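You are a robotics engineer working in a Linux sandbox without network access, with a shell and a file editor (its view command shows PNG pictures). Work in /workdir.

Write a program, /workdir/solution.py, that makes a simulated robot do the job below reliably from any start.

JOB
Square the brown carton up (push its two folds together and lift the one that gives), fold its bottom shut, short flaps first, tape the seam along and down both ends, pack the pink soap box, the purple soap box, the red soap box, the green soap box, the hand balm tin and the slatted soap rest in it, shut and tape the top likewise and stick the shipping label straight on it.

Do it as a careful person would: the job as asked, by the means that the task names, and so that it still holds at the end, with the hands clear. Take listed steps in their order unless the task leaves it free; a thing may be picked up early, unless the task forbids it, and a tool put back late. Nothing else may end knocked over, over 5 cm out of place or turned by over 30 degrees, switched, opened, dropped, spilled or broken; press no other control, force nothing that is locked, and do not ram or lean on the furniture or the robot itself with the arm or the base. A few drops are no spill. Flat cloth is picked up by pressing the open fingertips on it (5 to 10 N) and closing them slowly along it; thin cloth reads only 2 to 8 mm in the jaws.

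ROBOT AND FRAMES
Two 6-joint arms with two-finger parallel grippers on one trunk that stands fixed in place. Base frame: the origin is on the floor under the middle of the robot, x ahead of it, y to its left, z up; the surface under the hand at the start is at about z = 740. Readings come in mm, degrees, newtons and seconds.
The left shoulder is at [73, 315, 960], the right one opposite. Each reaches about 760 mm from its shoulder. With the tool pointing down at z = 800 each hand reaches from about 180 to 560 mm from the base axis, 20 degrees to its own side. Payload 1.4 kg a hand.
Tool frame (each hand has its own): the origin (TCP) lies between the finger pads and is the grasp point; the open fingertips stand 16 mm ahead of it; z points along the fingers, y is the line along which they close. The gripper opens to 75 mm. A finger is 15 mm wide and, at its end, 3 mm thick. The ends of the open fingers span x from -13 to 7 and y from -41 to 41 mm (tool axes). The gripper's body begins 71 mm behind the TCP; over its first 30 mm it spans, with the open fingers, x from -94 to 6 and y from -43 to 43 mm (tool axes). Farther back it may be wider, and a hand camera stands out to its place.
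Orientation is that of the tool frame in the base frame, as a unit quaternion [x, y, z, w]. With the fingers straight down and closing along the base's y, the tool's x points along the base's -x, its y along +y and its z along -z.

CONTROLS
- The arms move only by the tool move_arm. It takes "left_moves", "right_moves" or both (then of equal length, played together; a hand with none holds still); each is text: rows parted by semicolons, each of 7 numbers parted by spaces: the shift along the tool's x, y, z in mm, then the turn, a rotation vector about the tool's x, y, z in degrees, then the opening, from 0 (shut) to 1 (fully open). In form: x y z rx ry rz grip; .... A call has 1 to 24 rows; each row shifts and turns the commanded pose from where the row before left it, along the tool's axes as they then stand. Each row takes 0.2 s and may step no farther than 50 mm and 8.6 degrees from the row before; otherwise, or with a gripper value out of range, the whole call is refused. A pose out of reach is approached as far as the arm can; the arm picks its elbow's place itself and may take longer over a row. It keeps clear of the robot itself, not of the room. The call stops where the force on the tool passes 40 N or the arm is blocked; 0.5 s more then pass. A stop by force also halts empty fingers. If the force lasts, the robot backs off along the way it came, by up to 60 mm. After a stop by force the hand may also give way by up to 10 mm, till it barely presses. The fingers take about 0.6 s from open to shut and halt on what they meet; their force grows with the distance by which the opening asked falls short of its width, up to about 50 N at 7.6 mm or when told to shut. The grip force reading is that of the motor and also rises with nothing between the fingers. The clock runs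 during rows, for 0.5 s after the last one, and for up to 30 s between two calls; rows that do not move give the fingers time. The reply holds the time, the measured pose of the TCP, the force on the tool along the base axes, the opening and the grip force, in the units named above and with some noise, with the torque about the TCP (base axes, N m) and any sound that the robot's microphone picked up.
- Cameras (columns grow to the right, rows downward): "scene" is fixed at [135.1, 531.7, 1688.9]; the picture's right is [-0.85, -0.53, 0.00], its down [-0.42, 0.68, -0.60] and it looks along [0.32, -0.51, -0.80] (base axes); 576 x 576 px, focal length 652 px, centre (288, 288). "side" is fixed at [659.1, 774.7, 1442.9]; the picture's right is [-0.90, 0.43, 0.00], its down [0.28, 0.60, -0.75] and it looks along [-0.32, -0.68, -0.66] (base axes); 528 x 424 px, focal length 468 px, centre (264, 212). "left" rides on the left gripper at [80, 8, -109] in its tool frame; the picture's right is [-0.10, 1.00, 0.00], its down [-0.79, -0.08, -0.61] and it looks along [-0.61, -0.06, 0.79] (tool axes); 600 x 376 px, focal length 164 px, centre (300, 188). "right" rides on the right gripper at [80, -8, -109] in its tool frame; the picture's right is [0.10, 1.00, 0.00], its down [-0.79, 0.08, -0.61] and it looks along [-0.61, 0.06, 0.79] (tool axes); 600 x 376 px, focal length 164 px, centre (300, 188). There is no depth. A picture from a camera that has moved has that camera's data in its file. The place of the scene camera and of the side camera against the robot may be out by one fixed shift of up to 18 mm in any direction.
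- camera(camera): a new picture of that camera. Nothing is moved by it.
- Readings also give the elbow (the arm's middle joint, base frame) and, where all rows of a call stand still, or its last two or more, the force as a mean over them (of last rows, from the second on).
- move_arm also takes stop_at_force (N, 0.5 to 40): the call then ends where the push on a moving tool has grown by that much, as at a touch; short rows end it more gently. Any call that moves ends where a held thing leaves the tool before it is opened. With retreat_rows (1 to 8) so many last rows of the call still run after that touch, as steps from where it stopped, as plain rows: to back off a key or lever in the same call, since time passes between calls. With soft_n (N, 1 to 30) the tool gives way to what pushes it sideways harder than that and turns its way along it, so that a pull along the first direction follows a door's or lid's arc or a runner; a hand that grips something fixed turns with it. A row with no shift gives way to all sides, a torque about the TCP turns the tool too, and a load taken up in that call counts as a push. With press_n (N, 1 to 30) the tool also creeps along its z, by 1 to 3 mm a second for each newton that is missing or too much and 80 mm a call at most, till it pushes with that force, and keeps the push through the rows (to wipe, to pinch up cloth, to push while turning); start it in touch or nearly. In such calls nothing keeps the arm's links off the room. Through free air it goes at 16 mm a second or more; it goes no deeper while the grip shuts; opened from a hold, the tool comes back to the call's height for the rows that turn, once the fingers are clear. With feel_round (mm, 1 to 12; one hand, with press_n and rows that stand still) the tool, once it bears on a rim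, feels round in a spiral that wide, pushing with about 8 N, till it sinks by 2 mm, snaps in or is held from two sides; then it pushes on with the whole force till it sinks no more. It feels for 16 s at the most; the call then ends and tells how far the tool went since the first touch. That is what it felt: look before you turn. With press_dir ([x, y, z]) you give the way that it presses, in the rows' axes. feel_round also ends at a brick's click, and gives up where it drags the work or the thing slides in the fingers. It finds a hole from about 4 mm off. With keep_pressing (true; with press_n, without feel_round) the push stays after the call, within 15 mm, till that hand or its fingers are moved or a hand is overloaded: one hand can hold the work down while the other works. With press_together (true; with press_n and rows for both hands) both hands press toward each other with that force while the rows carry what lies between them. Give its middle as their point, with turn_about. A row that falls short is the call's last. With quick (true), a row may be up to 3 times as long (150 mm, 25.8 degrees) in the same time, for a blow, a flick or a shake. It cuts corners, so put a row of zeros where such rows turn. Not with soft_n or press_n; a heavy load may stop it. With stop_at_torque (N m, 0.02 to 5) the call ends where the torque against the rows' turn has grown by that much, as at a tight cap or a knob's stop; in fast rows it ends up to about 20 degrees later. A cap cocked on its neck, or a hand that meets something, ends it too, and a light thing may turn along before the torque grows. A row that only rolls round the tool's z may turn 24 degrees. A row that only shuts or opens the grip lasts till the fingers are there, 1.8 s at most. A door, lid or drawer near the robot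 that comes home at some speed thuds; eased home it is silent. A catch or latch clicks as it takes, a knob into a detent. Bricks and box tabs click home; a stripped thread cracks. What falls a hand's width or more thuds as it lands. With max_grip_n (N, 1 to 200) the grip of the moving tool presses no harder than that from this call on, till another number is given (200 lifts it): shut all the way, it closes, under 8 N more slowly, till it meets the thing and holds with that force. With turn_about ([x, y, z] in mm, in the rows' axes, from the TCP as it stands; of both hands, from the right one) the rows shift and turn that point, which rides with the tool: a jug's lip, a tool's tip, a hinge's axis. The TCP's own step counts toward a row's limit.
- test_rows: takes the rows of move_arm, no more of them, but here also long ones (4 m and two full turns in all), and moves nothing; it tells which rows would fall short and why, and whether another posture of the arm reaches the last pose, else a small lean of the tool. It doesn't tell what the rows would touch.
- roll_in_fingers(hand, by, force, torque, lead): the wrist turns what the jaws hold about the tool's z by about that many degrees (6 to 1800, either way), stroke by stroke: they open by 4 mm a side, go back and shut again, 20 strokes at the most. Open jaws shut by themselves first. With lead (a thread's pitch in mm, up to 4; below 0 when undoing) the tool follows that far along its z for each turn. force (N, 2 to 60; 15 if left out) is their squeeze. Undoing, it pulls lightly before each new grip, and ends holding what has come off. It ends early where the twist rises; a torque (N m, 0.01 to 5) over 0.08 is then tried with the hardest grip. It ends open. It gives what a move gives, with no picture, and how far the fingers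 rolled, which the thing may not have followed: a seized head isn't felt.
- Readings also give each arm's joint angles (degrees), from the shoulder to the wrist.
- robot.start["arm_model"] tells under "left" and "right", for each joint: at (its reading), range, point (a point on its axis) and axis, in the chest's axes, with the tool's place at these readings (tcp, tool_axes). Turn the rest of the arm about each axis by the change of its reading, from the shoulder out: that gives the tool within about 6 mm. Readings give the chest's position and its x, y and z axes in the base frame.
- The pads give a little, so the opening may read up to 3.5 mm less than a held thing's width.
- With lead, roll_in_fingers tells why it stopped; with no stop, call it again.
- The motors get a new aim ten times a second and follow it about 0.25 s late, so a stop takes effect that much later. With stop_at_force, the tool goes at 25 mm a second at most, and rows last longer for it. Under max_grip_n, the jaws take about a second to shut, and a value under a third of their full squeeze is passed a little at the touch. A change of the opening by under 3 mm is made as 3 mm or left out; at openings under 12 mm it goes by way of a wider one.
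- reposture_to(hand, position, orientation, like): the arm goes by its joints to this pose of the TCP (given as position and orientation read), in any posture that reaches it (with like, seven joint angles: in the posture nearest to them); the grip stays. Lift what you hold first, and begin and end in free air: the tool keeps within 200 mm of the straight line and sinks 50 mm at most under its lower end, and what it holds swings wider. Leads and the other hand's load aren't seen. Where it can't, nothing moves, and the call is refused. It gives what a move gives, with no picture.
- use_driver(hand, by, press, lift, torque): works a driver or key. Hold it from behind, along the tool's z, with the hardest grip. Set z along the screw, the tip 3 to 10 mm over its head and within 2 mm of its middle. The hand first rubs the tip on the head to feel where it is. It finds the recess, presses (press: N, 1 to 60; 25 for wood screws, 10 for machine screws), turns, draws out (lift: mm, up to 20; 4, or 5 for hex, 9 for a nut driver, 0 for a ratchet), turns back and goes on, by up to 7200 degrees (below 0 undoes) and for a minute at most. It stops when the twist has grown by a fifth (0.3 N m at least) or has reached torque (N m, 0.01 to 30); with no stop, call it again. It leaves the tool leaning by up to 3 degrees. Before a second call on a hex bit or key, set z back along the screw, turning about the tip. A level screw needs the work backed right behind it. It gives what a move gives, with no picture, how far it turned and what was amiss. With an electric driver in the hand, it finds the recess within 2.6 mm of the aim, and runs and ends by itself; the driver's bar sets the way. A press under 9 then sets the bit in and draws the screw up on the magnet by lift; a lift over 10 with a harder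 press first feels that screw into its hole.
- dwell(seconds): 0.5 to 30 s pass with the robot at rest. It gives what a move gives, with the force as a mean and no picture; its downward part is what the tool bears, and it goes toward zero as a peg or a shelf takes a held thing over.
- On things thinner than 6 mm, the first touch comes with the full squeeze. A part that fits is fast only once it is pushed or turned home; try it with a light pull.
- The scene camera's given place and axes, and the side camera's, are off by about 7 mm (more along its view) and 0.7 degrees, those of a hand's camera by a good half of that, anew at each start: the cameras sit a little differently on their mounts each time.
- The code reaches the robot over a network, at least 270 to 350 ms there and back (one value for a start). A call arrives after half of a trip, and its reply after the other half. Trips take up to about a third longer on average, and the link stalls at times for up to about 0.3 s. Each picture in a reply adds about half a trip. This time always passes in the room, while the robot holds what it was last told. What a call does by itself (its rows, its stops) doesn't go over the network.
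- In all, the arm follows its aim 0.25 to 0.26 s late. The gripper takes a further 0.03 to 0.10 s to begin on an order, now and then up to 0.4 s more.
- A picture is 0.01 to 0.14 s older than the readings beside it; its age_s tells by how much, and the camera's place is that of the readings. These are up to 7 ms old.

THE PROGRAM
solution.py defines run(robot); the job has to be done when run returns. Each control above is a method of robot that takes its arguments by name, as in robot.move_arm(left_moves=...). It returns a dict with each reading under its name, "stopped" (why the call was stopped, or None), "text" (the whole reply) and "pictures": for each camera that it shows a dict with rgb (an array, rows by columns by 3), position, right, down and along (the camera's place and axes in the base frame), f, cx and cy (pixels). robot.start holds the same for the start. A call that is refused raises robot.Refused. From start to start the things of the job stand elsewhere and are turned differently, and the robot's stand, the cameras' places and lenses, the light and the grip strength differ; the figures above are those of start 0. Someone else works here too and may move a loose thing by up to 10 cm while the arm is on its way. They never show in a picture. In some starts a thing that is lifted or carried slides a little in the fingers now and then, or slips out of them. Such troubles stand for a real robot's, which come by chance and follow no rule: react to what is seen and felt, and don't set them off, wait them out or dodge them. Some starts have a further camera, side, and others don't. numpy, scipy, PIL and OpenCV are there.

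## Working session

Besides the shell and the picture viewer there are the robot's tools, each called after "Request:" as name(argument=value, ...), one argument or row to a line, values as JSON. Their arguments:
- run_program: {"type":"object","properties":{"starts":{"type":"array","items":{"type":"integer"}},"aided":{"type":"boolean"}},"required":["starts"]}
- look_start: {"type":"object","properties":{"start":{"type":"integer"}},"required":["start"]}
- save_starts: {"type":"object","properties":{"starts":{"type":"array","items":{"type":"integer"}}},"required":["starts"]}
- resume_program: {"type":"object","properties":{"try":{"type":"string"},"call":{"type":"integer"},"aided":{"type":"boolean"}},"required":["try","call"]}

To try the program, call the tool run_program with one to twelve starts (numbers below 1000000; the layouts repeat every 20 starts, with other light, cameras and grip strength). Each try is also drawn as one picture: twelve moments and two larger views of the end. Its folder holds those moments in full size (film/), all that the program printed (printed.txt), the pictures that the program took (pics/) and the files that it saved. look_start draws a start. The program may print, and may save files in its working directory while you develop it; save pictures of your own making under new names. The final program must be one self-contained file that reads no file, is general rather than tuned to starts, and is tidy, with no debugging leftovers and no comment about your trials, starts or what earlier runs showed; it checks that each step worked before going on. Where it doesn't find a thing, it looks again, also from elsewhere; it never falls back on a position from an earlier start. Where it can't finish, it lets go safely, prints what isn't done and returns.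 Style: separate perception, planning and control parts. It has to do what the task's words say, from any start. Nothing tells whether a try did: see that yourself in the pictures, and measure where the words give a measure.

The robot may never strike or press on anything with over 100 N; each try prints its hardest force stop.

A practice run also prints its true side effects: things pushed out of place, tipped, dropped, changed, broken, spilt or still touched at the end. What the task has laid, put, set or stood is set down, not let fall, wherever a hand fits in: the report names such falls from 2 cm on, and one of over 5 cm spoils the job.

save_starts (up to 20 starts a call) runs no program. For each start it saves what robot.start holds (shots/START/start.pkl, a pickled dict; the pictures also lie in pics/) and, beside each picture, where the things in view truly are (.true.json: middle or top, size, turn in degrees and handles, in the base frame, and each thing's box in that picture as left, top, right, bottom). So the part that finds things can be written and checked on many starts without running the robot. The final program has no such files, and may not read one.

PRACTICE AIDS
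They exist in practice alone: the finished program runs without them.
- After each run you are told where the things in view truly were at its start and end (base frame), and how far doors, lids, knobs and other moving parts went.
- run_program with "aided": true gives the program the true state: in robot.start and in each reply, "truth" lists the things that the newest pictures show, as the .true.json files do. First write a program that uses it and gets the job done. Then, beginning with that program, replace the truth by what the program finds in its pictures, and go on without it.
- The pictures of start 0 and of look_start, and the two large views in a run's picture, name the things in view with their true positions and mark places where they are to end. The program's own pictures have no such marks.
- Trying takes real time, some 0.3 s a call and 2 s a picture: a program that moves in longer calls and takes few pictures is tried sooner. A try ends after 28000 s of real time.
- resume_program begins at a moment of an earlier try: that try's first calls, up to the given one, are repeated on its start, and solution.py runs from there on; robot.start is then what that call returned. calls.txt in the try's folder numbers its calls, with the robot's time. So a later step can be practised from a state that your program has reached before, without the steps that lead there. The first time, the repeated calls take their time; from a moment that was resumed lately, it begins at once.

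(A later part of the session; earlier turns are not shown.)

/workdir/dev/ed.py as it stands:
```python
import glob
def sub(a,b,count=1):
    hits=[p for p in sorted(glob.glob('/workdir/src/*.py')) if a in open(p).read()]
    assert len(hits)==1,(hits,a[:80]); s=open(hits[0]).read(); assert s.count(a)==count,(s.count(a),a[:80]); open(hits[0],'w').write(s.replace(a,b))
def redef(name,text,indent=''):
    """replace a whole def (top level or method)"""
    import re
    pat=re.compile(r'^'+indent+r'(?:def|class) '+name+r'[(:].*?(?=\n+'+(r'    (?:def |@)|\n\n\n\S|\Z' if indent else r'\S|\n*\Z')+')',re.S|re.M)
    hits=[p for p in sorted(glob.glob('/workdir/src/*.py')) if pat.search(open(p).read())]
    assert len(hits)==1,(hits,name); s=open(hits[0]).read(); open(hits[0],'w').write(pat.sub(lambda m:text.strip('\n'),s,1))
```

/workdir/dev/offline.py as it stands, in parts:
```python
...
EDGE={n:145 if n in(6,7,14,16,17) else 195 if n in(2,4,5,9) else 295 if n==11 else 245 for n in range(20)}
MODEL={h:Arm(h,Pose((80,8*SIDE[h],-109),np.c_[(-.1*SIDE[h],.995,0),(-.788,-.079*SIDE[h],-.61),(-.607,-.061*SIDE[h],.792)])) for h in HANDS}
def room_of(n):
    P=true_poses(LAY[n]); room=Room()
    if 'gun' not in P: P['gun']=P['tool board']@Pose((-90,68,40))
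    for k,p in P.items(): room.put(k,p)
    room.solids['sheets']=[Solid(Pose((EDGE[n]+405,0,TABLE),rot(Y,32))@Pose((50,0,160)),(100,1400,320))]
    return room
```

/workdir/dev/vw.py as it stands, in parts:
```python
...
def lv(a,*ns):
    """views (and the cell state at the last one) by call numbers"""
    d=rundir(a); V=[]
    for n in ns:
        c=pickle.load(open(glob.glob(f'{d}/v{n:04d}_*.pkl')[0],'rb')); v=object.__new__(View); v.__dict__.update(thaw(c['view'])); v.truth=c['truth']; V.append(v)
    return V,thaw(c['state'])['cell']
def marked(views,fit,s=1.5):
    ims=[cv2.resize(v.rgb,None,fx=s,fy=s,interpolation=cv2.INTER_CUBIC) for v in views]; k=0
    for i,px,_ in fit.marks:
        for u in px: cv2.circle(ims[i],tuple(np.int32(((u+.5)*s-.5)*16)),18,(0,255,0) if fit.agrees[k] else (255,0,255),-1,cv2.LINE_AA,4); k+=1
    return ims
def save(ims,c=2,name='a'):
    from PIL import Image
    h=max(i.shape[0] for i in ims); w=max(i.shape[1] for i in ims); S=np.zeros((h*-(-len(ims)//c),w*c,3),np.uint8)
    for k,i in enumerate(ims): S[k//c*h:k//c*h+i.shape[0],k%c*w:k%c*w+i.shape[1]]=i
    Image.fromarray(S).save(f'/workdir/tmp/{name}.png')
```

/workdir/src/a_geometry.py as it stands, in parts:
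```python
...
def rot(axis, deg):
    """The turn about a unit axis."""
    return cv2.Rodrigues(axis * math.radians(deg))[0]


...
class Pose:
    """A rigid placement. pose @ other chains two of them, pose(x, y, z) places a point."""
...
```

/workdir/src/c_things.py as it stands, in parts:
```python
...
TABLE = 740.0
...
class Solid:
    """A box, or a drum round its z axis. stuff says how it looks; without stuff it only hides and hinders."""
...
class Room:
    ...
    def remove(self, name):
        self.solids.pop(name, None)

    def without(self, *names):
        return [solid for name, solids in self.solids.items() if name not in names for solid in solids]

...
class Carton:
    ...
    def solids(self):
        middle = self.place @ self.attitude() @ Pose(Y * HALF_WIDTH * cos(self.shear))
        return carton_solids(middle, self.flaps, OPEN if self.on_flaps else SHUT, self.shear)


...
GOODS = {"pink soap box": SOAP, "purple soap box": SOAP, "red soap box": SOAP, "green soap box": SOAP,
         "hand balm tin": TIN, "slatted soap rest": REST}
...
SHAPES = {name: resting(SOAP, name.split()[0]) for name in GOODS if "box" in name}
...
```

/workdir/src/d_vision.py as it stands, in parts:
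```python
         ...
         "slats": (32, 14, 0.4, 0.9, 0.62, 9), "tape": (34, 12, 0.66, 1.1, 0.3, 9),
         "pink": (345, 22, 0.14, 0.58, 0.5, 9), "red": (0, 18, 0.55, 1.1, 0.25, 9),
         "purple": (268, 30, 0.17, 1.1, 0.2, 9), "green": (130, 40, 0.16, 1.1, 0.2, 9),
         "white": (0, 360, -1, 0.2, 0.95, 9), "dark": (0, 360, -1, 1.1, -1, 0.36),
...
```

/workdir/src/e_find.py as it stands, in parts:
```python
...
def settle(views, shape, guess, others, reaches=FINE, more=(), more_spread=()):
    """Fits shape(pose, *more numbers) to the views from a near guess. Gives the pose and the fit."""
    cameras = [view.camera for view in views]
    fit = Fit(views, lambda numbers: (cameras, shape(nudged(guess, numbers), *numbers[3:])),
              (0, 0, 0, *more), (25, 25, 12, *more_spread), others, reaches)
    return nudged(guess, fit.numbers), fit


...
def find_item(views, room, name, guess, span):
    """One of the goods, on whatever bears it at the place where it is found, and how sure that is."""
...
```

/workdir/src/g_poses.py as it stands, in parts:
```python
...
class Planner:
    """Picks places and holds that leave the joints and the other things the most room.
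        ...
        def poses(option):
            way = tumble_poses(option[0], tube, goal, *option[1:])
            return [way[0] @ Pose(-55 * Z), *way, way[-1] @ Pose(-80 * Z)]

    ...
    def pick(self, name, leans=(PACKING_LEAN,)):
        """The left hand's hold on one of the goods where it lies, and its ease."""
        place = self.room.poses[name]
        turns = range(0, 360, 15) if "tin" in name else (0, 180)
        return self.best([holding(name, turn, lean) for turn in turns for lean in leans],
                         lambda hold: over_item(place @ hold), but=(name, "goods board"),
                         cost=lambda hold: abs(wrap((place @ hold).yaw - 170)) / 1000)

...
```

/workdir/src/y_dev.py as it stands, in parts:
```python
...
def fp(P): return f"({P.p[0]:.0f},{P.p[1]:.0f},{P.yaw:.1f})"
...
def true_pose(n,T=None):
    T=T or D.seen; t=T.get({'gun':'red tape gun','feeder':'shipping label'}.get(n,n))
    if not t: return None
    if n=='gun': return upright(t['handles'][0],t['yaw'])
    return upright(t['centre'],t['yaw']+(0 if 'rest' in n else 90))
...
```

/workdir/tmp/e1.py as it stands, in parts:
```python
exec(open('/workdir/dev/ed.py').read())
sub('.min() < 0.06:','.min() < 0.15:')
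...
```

```bash
cd /workdir && cat tmp/tg.py; cat dev/vw.py; cat dev/offline.py; cat dr; cat mk; cat lg; ls runs | tail -15
```

```text
exec(open('dev/vw.py').read())
import re
for s in sys.argv[1:]:
    d=rundir(s); o={}
    for f in sorted(glob.glob(d+'/v*_l.pkl')):
        c=pickle.load(open(f,'rb')); n=int(re.search(r'v(\d+)_',f).group(1))
        if not c['step'].startswith('pack'): continue
        name=c['step'][9:]; (v,),cs=lv(s,n); T=true_pose(name,v.truth); room=cs['room']
        if T is None or name not in room.solids or cs['holds']['left']: continue
        g=room.poses[name]
        if np.linalg.norm(T.p[:2]-g.p[:2])>25 or (cs['carton'].holds(g.p)): continue
        P,sure=find_item([v],room,name,g,45); o.setdefault(name.split()[0],[]).append(f"{n}:{sure:.2f}/{np.linalg.norm(P.p[:2]-T.p[:2]):.0f}")
    print(s,' | '.join(k+' '+' '.join(x[:3]) for k,x in o.items()))
"""views saved by a run"""
exec(open('/workdir/dev/rec.py').read().split("if __name__")[0])
def lv(a,*ns):
    """views (and the cell state at the last one) by call numbers"""
    d=rundir(a); V=[]
    for n in ns:
        c=pickle.load(open(glob.glob(f'{d}/v{n:04d}_*.pkl')[0],'rb')); v=object.__new__(View); v.__dict__.update(thaw(c['view'])); v.truth=c['truth']; V.append(v)
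    return V,thaw(c['state'])['cell']
def marked(views,fit,s=1.5):
    ims=[cv2.resize(v.rgb,None,fx=s,fy=s,interpolation=cv2.INTER_CUBIC) for v in views]; k=0
    for i,px,_ in fit.marks:
        for u in px: cv2.circle(ims[i],tuple(np.int32(((u+.5)*s-.5)*16)),18,(0,255,0) if fit.agrees[k] else (255,0,255),-1,cv2.LINE_AA,4); k+=1
    return ims
def save(ims,c=2,name='a'):
    from PIL import Image
    h=max(i.shape[0] for i in ims); w=max(i.shape[1] for i in ims); S=np.zeros((h*-(-len(ims)//c),w*c,3),np.uint8)
    for k,i in enumerate(ims): S[k//c*h:k//c*h+i.shape[0],k%c*w:k%c*w+i.shape[1]]=i
    Image.fromarray(S).save(f'/workdir/tmp/{name}.png')
exec(open('/workdir/dev/tv.py').read())
LAY=pickle.load(open('/workdir/tmp/layouts.pkl','rb'))
EDGE={n:145 if n in(6,7,14,16,17) else 195 if n in(2,4,5,9) else 295 if n==11 else 245 for n in range(20)}
MODEL={h:Arm(h,Pose((80,8*SIDE[h],-109),np.c_[(-.1*SIDE[h],.995,0),(-.788,-.079*SIDE[h],-.61),(-.607,-.061*SIDE[h],.792)])) for h in HANDS}
def room_of(n):
    P=true_poses(LAY[n]); room=Room()
    if 'gun' not in P: P['gun']=P['tool board']@Pose((-90,68,40))
    for k,p in P.items(): room.put(k,p)
    room.solids['sheets']=[Solid(Pose((EDGE[n]+405,0,TABLE),rot(Y,32))@Pose((50,0,160)),(100,1400,320))]
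    return room
#!/bin/bash
cd /workdir; (python3 dev/dryrun.py 0 1 2 3 4 5 6 7 8 9 > tmp/d1.txt 2>&1 & python3 dev/dryrun.py 10 11 12 13 14 15 16 17 18 19 > tmp/d2.txt 2>&1; wait); cat tmp/d1.txt tmp/d2.txt | cut -c1-260
#!/bin/bash
# ./mk [python line]: dev build;  ./mk final: the program alone
cd /workdir
if [ "$1" = final ]; then cat src/[a-x]_*.py | grep -v '#DEV' > solution.py; else (cat src/[a-x]_*.py src/y_dev.py; echo "$1") > solution.py; fi
python3 -m py_compile solution.py
#!/bin/bash
# ./lg RUN [start] [from-pattern]
for d in $(ls -d /workdir/runs/$(printf %03d $((10#$1)))_start${2:-*}); do echo "#### ${d##*/}"; sed -n "/${3:-.}/,\$p" $d/log.txt | sed 's/  */ /g; s/\[ /[/g; s/\. / /g; s/\.\]/]/g' | cut -c1-220; done
079_start37
079_start4
080_start40
080_start42
080_start44
080_start45
080_start47
080_start51
080_start54
080_start55
080_start56
080_start57
081_start51
082_start54
083_start54
```

```bash
cd /workdir && python3 - <<'E'
exec(open('/workdir/dev/ed.py').read())
sub('''"pink": (345, 22, 0.14, 0.58, 0.5, 9), "red": (0, 18, 0.55, 1.1, 0.25, 9),
         "purple": (268, 30, 0.17, 1.1, 0.2, 9), "green": (130, 40, 0.16, 1.1, 0.2, 9),''',
'''"pink": (345, 22, 0.14, 0.6, 0.5, 9), "red": (0, 18, 0.57, 1.1, 0.2, 9),
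         "purple": (284, 40, 0.17, 1.1, 0.03, 9), "green": (120, 42, 0.16, 1.1, 0.12, 9),''')
E
time python3 tmp/tg.py 80_40 80_42 80_44 80_47 80_55 80_56 80_57; ./dr
```

```text
80_40 pink 311:1.00/2 | purple 326:0.99/3 | red 340:0.90/2 | green 354:1.00/2 | hand 367:0.97/2 | slatted 382:0.79/2
80_42 pink 294:0.89/4 | purple 309:0.97/3 321:1.00/4 | red 335:0.97/4 | green 350:1.00/3 | hand 363:1.00/6 | slatted 387:0.00/7 391:0.71/5
80_44 pink 300:1.00/3 311:1.00/1 | purple 326:0.66/1 335:0.00/1 340:0.65/1
80_47 pink 305:0.92/1 316:1.00/2 | purple 330:1.00/1 341:1.00/2 | red 355:0.94/1 | green 370:0.99/1 | hand 384:1.00/0 | slatted 398:0.96/1
80_55 pink 297:0.75/2 | purple 314:1.00/3 317:0.83/3 321:0.83/4
80_56 pink 304:1.00/6 315:1.00/6 | purple 330:1.00/7 341:1.00/6 | red 355:0.95/6 | green 369:1.00/6 | hand 382:1.00/7 | slatted 396:0.82/7
80_57 pink 305:1.00/3 316:1.00/2 | purple 331:1.00/3 342:1.00/3 | red 355:0.93/1 | green 369:1.00/1 | hand 383:0.97/1 | slatted 398:0.84/2
Traceback (most recent call last):
  File "/workdir/dev/dryrun.py", line 31, in <module>
    if n!='-v': dry(int(n),'-v' in sys.argv)
                ~~~^^^^^^^^^^^^^^^^^^^^^^^^^
  File "/workdir/dev/dryrun.py", line 18, in dry
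    log('==',step.__name__); keep={k:r.poses[k] for k in GOODS}; step(cell); [cell.room.put(k,v) for k,v in keep.items() if step is find_goods]; O={k:Solids(v) for k,v in cell.room.solids.items() if k not in('carton','table','gun','goods') and v and k not in G
                                                                 ~~~~^^^^^^
  File "<string>", line 177, in tape_seam
  File "<string>", line 160, in run_tape
  File "<string>", line 147, in sight_gun
  File "/workdir/src/e_find.py", line 132, in find_held_gun
    fits = [Fit([view], lambda numbers: ([view.camera], hanging_gun_solids(slid(numbers)) + carton.solids()), np.zeros(6),
            ~~~^^^^^^^^^^^^^^^^^^^^^^^^^^^^^^^^^^^^^^^^^^^^^^^^^^^^^^^^^^^^^^^^^^^^^^^^^^^^^^^^^^^^^^^^^^^^^^^^^^^^^^^^^^^
  File "/workdir/src/d_vision.py", line 190, in __init__
    cameras, solids = model(usual + spread * off[:count])
                      ~~~~~^^^^^^^^^^^^^^^^^^^^^^^^^^^^^^
  File "/workdir/src/e_find.py", line 132, in <lambda>
    fits = [Fit([view], lambda numbers: ([view.camera], hanging_gun_solids(slid(numbers)) + carton.solids()), np.zeros(6),
                                          ^^^^^^^^^^^
AttributeError: 'NoneType' object has no attribute 'camera'
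Traceback (most recent call last):
  File "/workdir/dev/dryrun.py", line 31, in <module>
    if n!='-v': dry(int(n),'-v' in sys.argv)
                ~~~^^^^^^^^^^^^^^^^^^^^^^^^^
  File "/workdir/dev/dryrun.py", line 18, in dry
    log('==',step.__name__); keep={k:r.poses[k] for k in GOODS}; step(cell); [cell.room.put(k,v) for k,v in keep.items() if step is find_goods]; O={k:Solids(v) for k,v in cell.room.solids.items() if k not in('carton','table','gun','goods') and v and k not in G
                                                                 ~~~~^^^^^^
  File "<string>", line 177, in tape_seam
  File "<string>", line 160, in run_tape
  File "<string>", line 147, in sight_gun
  File "/workdir/src/e_find.py", line 132, in find_held_gun
    fits = [Fit([view], lambda numbers: ([view.camera], hanging_gun_solids(slid(numbers)) + carton.solids()), np.zeros(6),
            ~~~^^^^^^^^^^^^^^^^^^^^^^^^^^^^^^^^^^^^^^^^^^^^^^^^^^^^^^^^^^^^^^^^^^^^^^^^^^^^^^^^^^^^^^^^^^^^^^^^^^^^^^^^^^^
  File "/workdir/src/d_vision.py", line 190, in __init__
    cameras, solids = model(usual + spread * off[:count])
                      ~~~~~^^^^^^^^^^^^^^^^^^^^^^^^^^^^^^
  File "/workdir/src/e_find.py", line 132, in <lambda>
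    fits = [Fit([view], lambda numbers: ([view.camera], hanging_gun_solids(slid(numbers)) + carton.solids()), np.zeros(6),
                                          ^^^^^^^^^^^
AttributeError: 'NoneType' object has no attribute 'camera'
real	0m1.897s
user	0m1.681s
sys	0m0.206s
```

```bash
cd /workdir && cat dev/dryrun.py; ls dev; cat dev/fake.py 2>/dev/null; ./lg 80 42 "pack the slatted" | head -14; ./lg 80 44 "pack the purple" | head -30
```

```text
"""kinematic dry run on a layout: perfect arms, vision replaced by expectation. python3 dev/dryrun.py 3 16"""
exec(open('/workdir/dev/offline.py').read())
from dry import Fake
import glob
for _f in sorted(glob.glob('/workdir/src/[j-x]_*.py')): exec(open(_f).read().replace('raise Trouble(','Trouble(').replace('span < 340','True'))
import tools
def dry(n,verbose=False):
    global log,truth,keep_view,log_things,log_gun,log_label,true_error,find_thing
    log=print if verbose else (lambda *a:None); truth=keep_view=log_things=log_gun=log_label=true_error=lambda *a:None
    f=Fake(tools.load(n)); f.start['pictures']=tools.load(n)['pictures']; cell=Cell(f); r=room_of(n)
    r.solids['sheets']=[Solid(Pose((EDGE[n]+(403 if n==16 else 440),0,TABLE),rot(Y,32))@Pose((50,0,160)),(100,1400,320))]
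    r.solids['wall']=wall_solids(r.poses['tool board']); cell.room.poses.update(r.poses); cell.room.solids.update(r.solids); C=r.poses['carton']; cell.set_lying(upright(C.p,wrap(C.yaw,180)),2)
    cell.view=lambda h:None; cell.note_lying=cell.note_standing=lambda *a:1; cell.look_for=lambda *a,**k:0; cell.finder=lambda *a:(lambda *a:1); find_thing=lambda *a:1; cell.gun_home=r.poses['gun']; cell.pinch=lambda h,w,a,b,**k:cell.arms.grip(h,(a+b)/2)
    if 'dry_patch' in globals(): dry_patch(cell)
    cell.arms.go('left',parked('left')); cell.arms.go('right',parked('right')); out=[]
    for step in STEPS[1:]:
        f.trace=[]; t0=time.time(); n0=f.r['time_s']
        log('==',step.__name__); keep={k:r.poses[k] for k in GOODS}; step(cell); [cell.room.put(k,v) for k,v in keep.items() if step is find_goods]; O={k:Solids(v) for k,v in cell.room.solids.items() if k not in('carton','table','gun','goods') and v and k not in GOODS}; m=99; g=(99,''); gg=99
        for t in f.trace[::2]:
            P={h:cell.arms.model[h].true(Pose(t[h+'_position'],Rotation.from_quat(t[h+'_orientation']).as_matrix())) for h in HANDS}
            B={h:arm_balls(h,P[h],t[h+'_gripper_width']) for h in HANDS}; gg=min(gg,ball_gap(*B.values()))
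            if verbose:
                for h in HANDS:
                    if cell.arms.model[h].margin(P[h])<3: print('  LOW',t['time_s'],h,P[h].p,cell.arms.model[h].joints(P[h]))
            for h in HANDS: m=min(m,cell.arms.model[h].margin(P[h])); g=min(g,*[(o.gap(B[h]),k) for k,o in O.items()])
        if verbose or m<4 or g[0]<(5 if g[1] in('goods board','tool board') else 8) and step is not stick_label or gg<15: out.append(f"{step.__name__[:11]} m{m:.0f} g{g[0]:.0f}{g[1][:2]} a{gg:.0f}")
    print(n,*out,f"{f.r['time_s']:.0f}s",sep=' | ')
if __name__=='__main__':
    if os.path.exists('/workdir/dev/drypatch.py'): exec(open('/workdir/dev/drypatch.py').read())
    for n in sys.argv[1:]:
        if n!='-v': dry(int(n),'-v' in sys.argv)
camsolve.py
col.py
design.py
dryrun.py
ed.py
err1.py
err2.py
err3.py
err4.py
err5.py
layouts.py
offline.py
rec.py
replay.py
tv.py
vw.py
#### 080_start42
== 18 pack the slatted soap rest [374] t=742.7 real 1003
 pick slatted soap rest 1.00
 TEXT[375] ['head pan, tilt: [-3.3, 57.3]']
 TEXT[376] ['head pan, tilt: [-3.3, 57.3]']
 TEXT[377] ['head pan, tilt: [-3.3, 57.3]']
 slatted soap rest (513,439,57.0) sure 0.53 err [16.8 26 0 ] z20
 slatted soap rest (513,439,57.1) sure 0.54 err [16.7 26.1 0.1] z20
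!! [378] the slatted soap rest has been moved ['step:2161', 'pack:2153', 'pick_up:2117', 'lower_fingers:1942', 'look:2113']
 [379] TRUE trouble (377,18,-29.9) z52 up[57 0.2 0.6] flaps ? ? 0 ? shear None
 TEXT[380] ['head pan, tilt: [-3.3, 57.3]']
 TEXT[381] ['head pan, tilt: [-3.3, 57.3]']
 TEXT[382] ['head pan, tilt: [-3.3, 57.3]']
 TEXT[383] ['head pan, tilt: [-3.3, 57.3]']
#### 080_start44
== 14 pack the purple soap box [322] t=668.0 real 890
 pick purple soap box 1.00
 purple soap box (418,557,-71.0) sure 0.44 err [-0.1 -1.4 -0 ] z26
 purple soap box (407,587,-70.6) sure 0.44 err [-10.8 29 0.4] z26
!! [326] the purple soap box has been moved ['step:2161', 'pack:2153', 'pick_up:2117', 'lower_fingers:1942', 'look:2113']
 [327] TRUE trouble (392,45,-24.2) z52 up[57 0.1 0.2] flaps ? ? 1 ? shear 87.6
 purple soap box (419,558,-71.6) sure 1.00 err [1.4 0.2 -0.6] z26
 anew [7.9 7.9 6.1 5.8 5.1 5 3.8 3.9] (394,47,-24.6) [0 0 -1 1]
 [336] TRUE (392,46,-23.8) z52 up[57 0 -0.1] flaps -0 0 1 1 shear 87.6
 pick purple soap box 1.00
 purple soap box (417,557,-71.1) sure 0.48 err [-0.7 -0.5 -0.1] z26
 purple soap box (407,588,-71.2) sure 0.42 err [-11.5 30 -0.2] z26
!! [340] the purple soap box has been moved ['step:2161', 'pack:2153', 'pick_up:2117', 'lower_fingers:1942', 'look:2113']
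 [341] TRUE trouble (392,46,-23.5) z52 up[57 0 -0.2] flaps -0 0 1 1 shear 87.6
 purple soap box (419,558,-71.4) sure 1.00 err [1.2 0.2 -0.4] z26
 anew [7.9 7.9 6.3 6 5 5.1 3.8 3.9] (394,47,-24.5) [0 0 -1 1]
 [351] TRUE (392,46,-23.8) z52 up[57 0 -0.1] flaps -0 0 1 1 shear 87.6
 pick purple soap box 1.00
 purple soap box (407,588,-71.2) sure 0.48 err [-10.8 29.5 -0.2] z26
 purple soap box (407,588,-71.0) sure 0.50 err [-10.9 29.5 -0 ] z26
!! [355] the purple soap box has been moved ['step:2161', 'pack:2153', 'pick_up:2117', 'lower_fingers:1942', 'look:2113']
 [356] TRUE trouble (392,46,-23.5) z52 up[57 0 -0.2] flaps -0 0 1 1 shear 87.6
 purple soap box (420,558,-71.5) sure 1.00 err [1.5 -0.3 -0.5] z26
 anew [7.6 7.8 6.1 5.8 5.2 5.1 3.9 3.9] (394,47,-24.6) [0 0 -1 1]
 [366] TRUE (392,46,-23.8) z52 up[57 0 -0.1] flaps -0 0 1 1 shear 87.6
 pick purple soap box 1.00
 purple soap box (408,587,-71.3) sure 0.52 err [-10.5 29.1 -0.3] z26
 purple soap box (407,587,-71.3) sure 0.51 err [-10.6 29.2 -0.3] z26
!! [370] the purple soap box has been moved ['step:2161', 'pack:2153', 'pick_up:2117', 'lower_fingers:1942', 'look:2113']
```

```bash
cd /workdir && ./lg 80 42 "pack the slatted" | grep -v TEXT | head -14; cat > tmp/t1.py <<'E'
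exec(open('dev/vw.py').read())
ims=[]
for s,n,name in (('80_42',378,'slatted soap rest'),('80_44',326,'purple soap box'),('80_40',382,'slatted soap rest'),('80_55',297,'pink soap box')):
    (v,),cs=lv(s,n); T=true_pose(name,v.truth); room=cs['room']; g=room.poses[name]
    P,sure=find_item([v],room,name,g,45); print(fp(g),fp(T),fp(P),sure)
    _,fit=settle([v],SHAPES[name],P,room.without('table',name)); ims+=marked([v],fit,1.4)
save(ims)
E
python3 tmp/t1.py
```

```text
#### 080_start42
== 18 pack the slatted soap rest [374] t=742.7 real 1003
 pick slatted soap rest 1.00
 slatted soap rest (513,439,57.0) sure 0.53 err [16.8 26 0 ] z20
 slatted soap rest (513,439,57.1) sure 0.54 err [16.7 26.1 0.1] z20
!! [378] the slatted soap rest has been moved ['step:2161', 'pack:2153', 'pick_up:2117', 'lower_fingers:1942', 'look:2113']
 [379] TRUE trouble (377,18,-29.9) z52 up[57 0.2 0.6] flaps ? ? 0 ? shear None
 slatted soap rest (490,415,57.7) sure 0.90 err [-6.3 1.8 0.7] z20
 anew [9.1 9.1 7.5 6.8 5.7 5.9 5.3 5.5] (375,18,-30.1) [1 0 -1 1]
 [388] TRUE (378,19,-29.6) z52 up[57 0 -0] flaps 0 1 0 1 shear 87.6
 pick slatted soap rest 1.00
 slatted soap rest (492,409,57.7) sure 0.71 err [-3.5 -4.1 0.7] z20
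 slatted soap rest (401,64,59.5) sure 0.61 err [-1.4 0.5 0.5] z79
== 19 hold_and_fold_over [402] t=801.8 real 1076
(553,439,58.9) (496,413,57.0) (513,439,57.0) 0.525
(420,558,-71.6) (418,558,-71.0) (418,557,-70.9) 0.6571428571428571
(582,257,4.2) (582,257,4.0) (580,257,4.0) 0.7857142857142857
(497,245,-78.3) (498,246,102.0) (496,246,-78.2) 0.75
```

View /workdir/tmp/a.png

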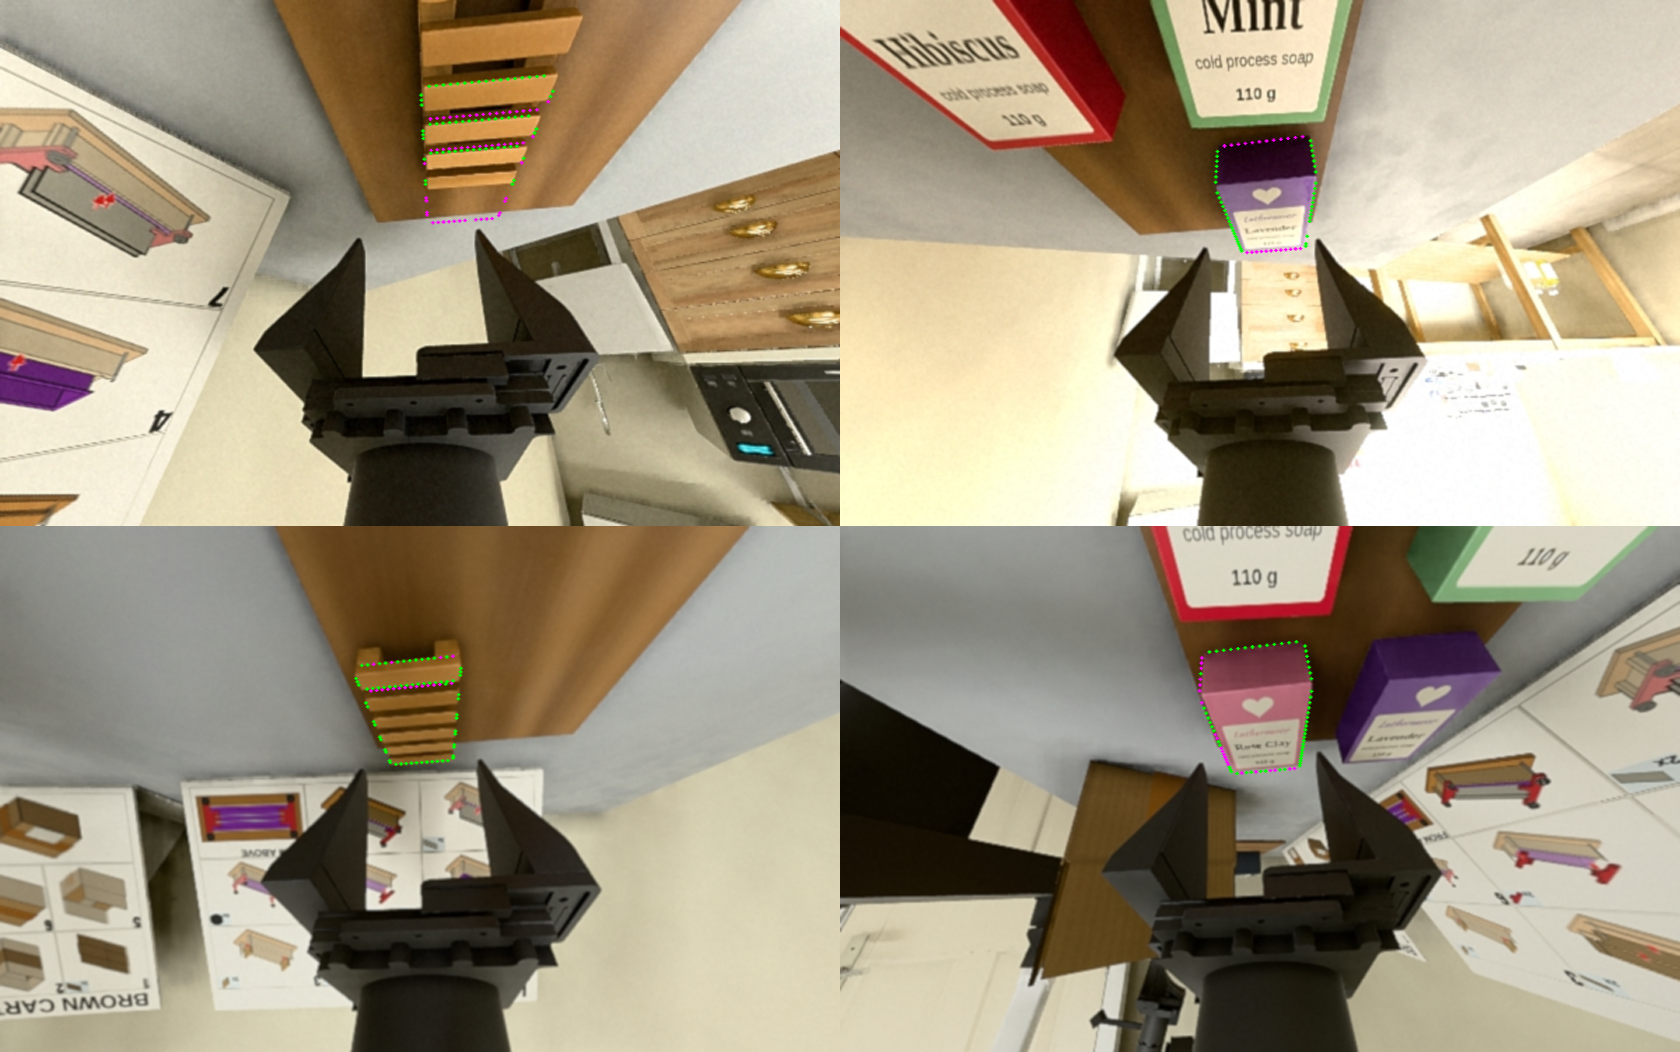

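```bash
cd /workdir && cat > tmp/t2.py <<'E'
exec(open('dev/offline.py').read())
for n in range(20):
    r=room_of(n); r.solids['sheets']=[Solid(Pose((EDGE[n]+(403 if n==16 else 440),0,TABLE),rot(Y,32))@Pose((50,0,160)),(100,1400,320))]
    r.remove('carton'); P=Planner(MODEL,r); o=[]
    for g in GOODS:
        p=r.poses[g]; e=P.pick(g)[1]; s=f"{p.p[0]:.0f},{p.p[1]:.0f} {e:.1f}"
        if e<.2: s+=f"/{P.pick(g,(-10,0,10,20))[1]:.1f}"
        o.append(s); r.remove(g)
    print(n,fp(r.poses['goods board']) if 'fp' in globals() else r.poses['goods board'].p[:2].round(),round(r.poses['goods board'].yaw),*o,sep=' | ')
E
python3 tmp/t2.py
```

```text
0 | (462,293,4.0) | 4 | 347,330 0.7 | 353,240 1.0 | 459,338 0.7 | 466,249 1.0 | 559,348 1.0 | 582,257 1.0
1 | (503,275,-1.0) | -1 | 390,321 0.7 | 389,231 1.0 | 503,320 0.7 | 502,230 1.0 | 603,321 1.0 | 618,229 1.0
2 | (456,364,59.0) | 59 | 360,291 0.7 | 437,245 1.0 | 418,388 0.7 | 495,342 1.0 | 467,475 1.0 | 555,441 1.0
3 | (460,296,8.0) | 8 | 342,325 0.7 | 355,236 1.0 | 454,340 0.7 | 467,251 1.0 | 553,356 1.0 | 581,267 1.0
4 | (495,465,-72.0) | -72 | 503,585 0.7 | 418,558 1.0 | 538,478 0.7 | 452,450 1.0 | 570,383 1.0 | 488,340 1.0
5 | (441,406,93.0) | 93 | 402,293 0.8 | 492,297 1.0 | 397,406 0.7 | 487,410 1.0 | 391,506 1.0 | 482,526 1.0
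6 | (359,318,-15.0) | -15 | 261,390 0.7 | 238,303 -2.7/0.9 | 370,361 0.7 | 347,274 1.0 | 467,338 1.0 | 459,245 1.0
7 | (368,304,9.0) | 9 | 250,331 -2.7/0.8 | 264,242 -2.3/1.0 | 362,348 0.7 | 376,260 1.0 | 460,366 1.0 | 490,278 1.0
8 | (448,259,3.0) | 3 | 335,298 0.7 | 339,208 1.0 | 448,303 0.7 | 452,213 1.0 | 548,309 1.0 | 568,218 1.0
9 | (407,296,4.0) | 4 | 291,333 -1.0/0.8 | 298,243 -0.7/1.0 | 404,341 0.7 | 410,251 1.0 | 503,350 1.0 | 526,260 1.0
10 | (447,275,3.0) | 3 | 332,313 0.7 | 337,223 1.0 | 445,320 0.7 | 450,230 1.0 | 545,328 1.0 | 566,237 1.0
11 | (503,356,-5.0) | -5 | 396,411 0.7 | 388,321 1.0 | 508,401 0.7 | 500,311 1.0 | 608,394 1.0 | 616,301 1.0
12 | (461,361,76.0) | 76 | 391,263 0.7 | 478,241 1.0 | 418,372 0.7 | 506,351 1.0 | 441,470 1.0 | 534,463 1.0
13 | (467,298,9.0) | 9 | 349,326 0.7 | 362,237 1.0 | 461,343 0.7 | 474,254 1.0 | 559,360 1.0 | 589,271 1.0
14 | (304,303,-88.0) | -88 | 346,417 0.8 | 256,414 1.0 | 349,304 0.7 | 259,301 1.0 | 354,204 1.0 | 262,186 1.0
15 | (525,364,99.0) | 99 | 498,246 0.8 | 587,260 1.0 | 480,358 0.8 | 569,372 0.3 | 463,457 1.0 | 551,486 1.0
16 | (378,284,-15.0) | -15 | 281,357 -0.8/0.8 | 258,270 -2.5/1.0 | 390,328 0.7 | 367,241 1.0 | 487,304 1.0 | 478,211 1.0
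17 | (377,291,2.0) | 2 | 263,332 -2.4/0.8 | 266,242 -2.3/1.0 | 375,336 0.7 | 379,246 1.0 | 475,343 1.0 | 495,251 1.0
18 | (500,332,-6.0) | -6 | 394,388 0.7 | 384,299 1.0 | 506,375 0.7 | 496,286 1.0 | 606,366 1.0 | 611,273 1.0
19 | (488,288,8.0) | 8 | 371,317 0.7 | 383,228 1.0 | 483,332 0.7 | 495,243 1.0 | 582,347 1.0 | 610,258 1.0
```

```bash
cd /workdir && for s in 40 42 47 56 57; do ./lg 80 $s "== 25" | grep -v TEXT | grep -E "####|pinched|down|end|feeder" | cut -c1-150; done; ./lg 80 47 "== 13" | grep -v TEXT | sed -n 1,32p | cut -c1-110
```

```text
#### 080_start40
 feeder (482,-469,-11.7) sure 0.72 err [-1.7 -0.5 0.3] z86
 [549] pinched tip [-42.9 3.9 9 ] w0.3 label [3.7 0.3 8 ] yaw -0.3 tilt 0 z [826.0, 842.0]
 [559] down tip [-49.2 5.3 10.6] w0.3 label [-1.8 1.7 8.5] yaw -0.1 tilt 1 z [844.0, 862.0]
 [572] end tip [-139.3 4.9 59.3] w14.1 label [-3.9 2.4 0.5] yaw -0.1 tilt 0 z [845.0, 845.0]
#### 080_start42
 feeder (426,-465,5.0) sure 0.70 err [-1.8 -0.5 1 ] z86
 [558] pinched tip [-43 3 7.1] w0.2 label [2.9 0.2 8 ] yaw -1.0 tilt 0 z [826.0, 842.0]
 [569] down tip [-44.4 3.7 10 ] w0.2 label [3.3 1.8 8.5] yaw -1.5 tilt 0 z [845.0, 861.0]
 [582] end tip [-135.3 2.6 55.1] w14.2 label [1 1.8 0.5] yaw -1.5 tilt 0 z [845.0, 846.0]
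#### 080_start47
 feeder (428,-466,11.6) sure 0.68 err [-1.2 0.8 0.6] z86
 [564] pinched tip [-41.2 2.2 11.7] w0.0 label [5.4 0.2 14 ] yaw 0.4 tilt 0 z [826.0, 853.0]
 [575] down tip [-44.3 4.7 14 ] w0.0 label [3.1 1.3 10.5] yaw -0.4 tilt 0 z [844.0, 866.0]
 [588] end tip [-137.1 4 57.3] w14.0 label [-0.5 1.2 0.5] yaw -0.4 tilt 0 z [845.0, 846.0]
#### 080_start56
 feeder (375,-491,-6.4) sure 0.78 err [1.4 0.6 0.6] z86
 [562] pinched tip [-40.2 3.5 11.7] w0.0 label [2.6 -0.3 10 ] yaw -0.6 tilt 0 z [826.0, 846.0]
 [573] down tip [-41.4 2.4 13.1] w0.0 label [5 -4.4 10.5] yaw -1.5 tilt 0 z [844.0, 865.0]
 [586] end tip [-135.5 0.7 53.9] w14.2 label [2.2 -4.7 0.5] yaw -1.5 tilt 0 z [845.0, 846.0]
#### 080_start57
 feeder (396,-461,-9.3) sure 0.75 err [-3 -0.7 0.7] z86
 [563] pinched tip [-43.3 1.5 7.8] w0.2 label [3.9 1.3 8 ] yaw -0.7 tilt 0 z [826.0, 841.0]
 [574] down tip [-48.6 3.3 9.6] w0.2 label [-3.2 2 8.5] yaw -1.2 tilt 0 z [844.0, 861.0]
 [587] end tip [-140.8 4.6 55.7] w14.2 label [-5.5 2.1 1.5] yaw -1.2 tilt 0 z [845.0, 847.0]
#### 080_start47
== 13 pack the pink soap box [302] t=594.1 real 812
 pick pink soap box -2.66
 pink soap box (249,331,11.9) sure 0.88 err [-0.8 -0.3 -0.1] z26
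 pink soap box (299,448,-60.1) sure 1.00 err [0.3 -1.9 -0.1] z15
 pink soap box (352,-29,60.5) sure 0.70 err [-5.2 -9.7 0.5] z23
== 14 pack the purple soap box [326] t=641.9 real 875
 pick purple soap box -2.28
 purple soap box (263,242,9.8) sure 1.00 err [-0.8 -0.5 -0.2] z26
 purple soap box (299,447,-60.2) sure 0.99 err [0.2 -1.7 -0.2] z15
 purple soap box (404,56,60.6) sure 0.94 err [0.6 -1.1 -0.4] z23
== 15 pack the red soap box [352] t=696.5 real 946
 pick red soap box 0.73
 red soap box (361,348,7.9) sure 0.96 err [-0.8 -0.1 -0.1] z26
 red soap box (358,-20,60.6) sure 0.81 err [1.1 1.9 0.6] z54
== 16 pack the green soap box [366] t=727.1 real 987
 pick green soap box 1.00
 green soap box (376,259,5.9) sure 0.88 err [-0.3 -0.5 -0.1] z26
 green soap box (406,58,60.0) sure 0.88 err [1 -0.6 -0 ] z54
== 17 pack the hand balm tin [381] t=761.0 real 1030
 pick hand balm tin 1.00
 hand balm tin (460,366,8.9) sure 1.00 err [-0.3 -0.4 -0.1] z23
 hand balm tin (356,-26,60.0) sure 0.47 err [1.8 2.5 -15 ] z81
== 18 pack the slatted soap rest [395] t=790.7 real 1067
 pick slatted soap rest 1.00
 slatted soap rest (489,278,9.0) sure 0.96 err [-1.2 0.1 0 ] z20
 slatted soap rest (406,60,59.6) sure 0.60 err [2.2 0.5 -0.4] z79
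== 19 hold_and_fold_over [408] t=817.8 real 1102
 standing (385,16,-30.6) flaps [0 1 2 0] sh 92.7 sure 0.84
 [412] TRUE (385,15,-29.6) z52 up[57 0 0.1] flaps 0 0 1 0 shear 87.6
 flaps 91 [-4.2 2.1 1.5] [-3.5 0.3 -0.9]
 [420] TRUE (385,15,-29.3) z52 up[57 0 -0.1] flaps 0 0 88 87 shear 87.6
```

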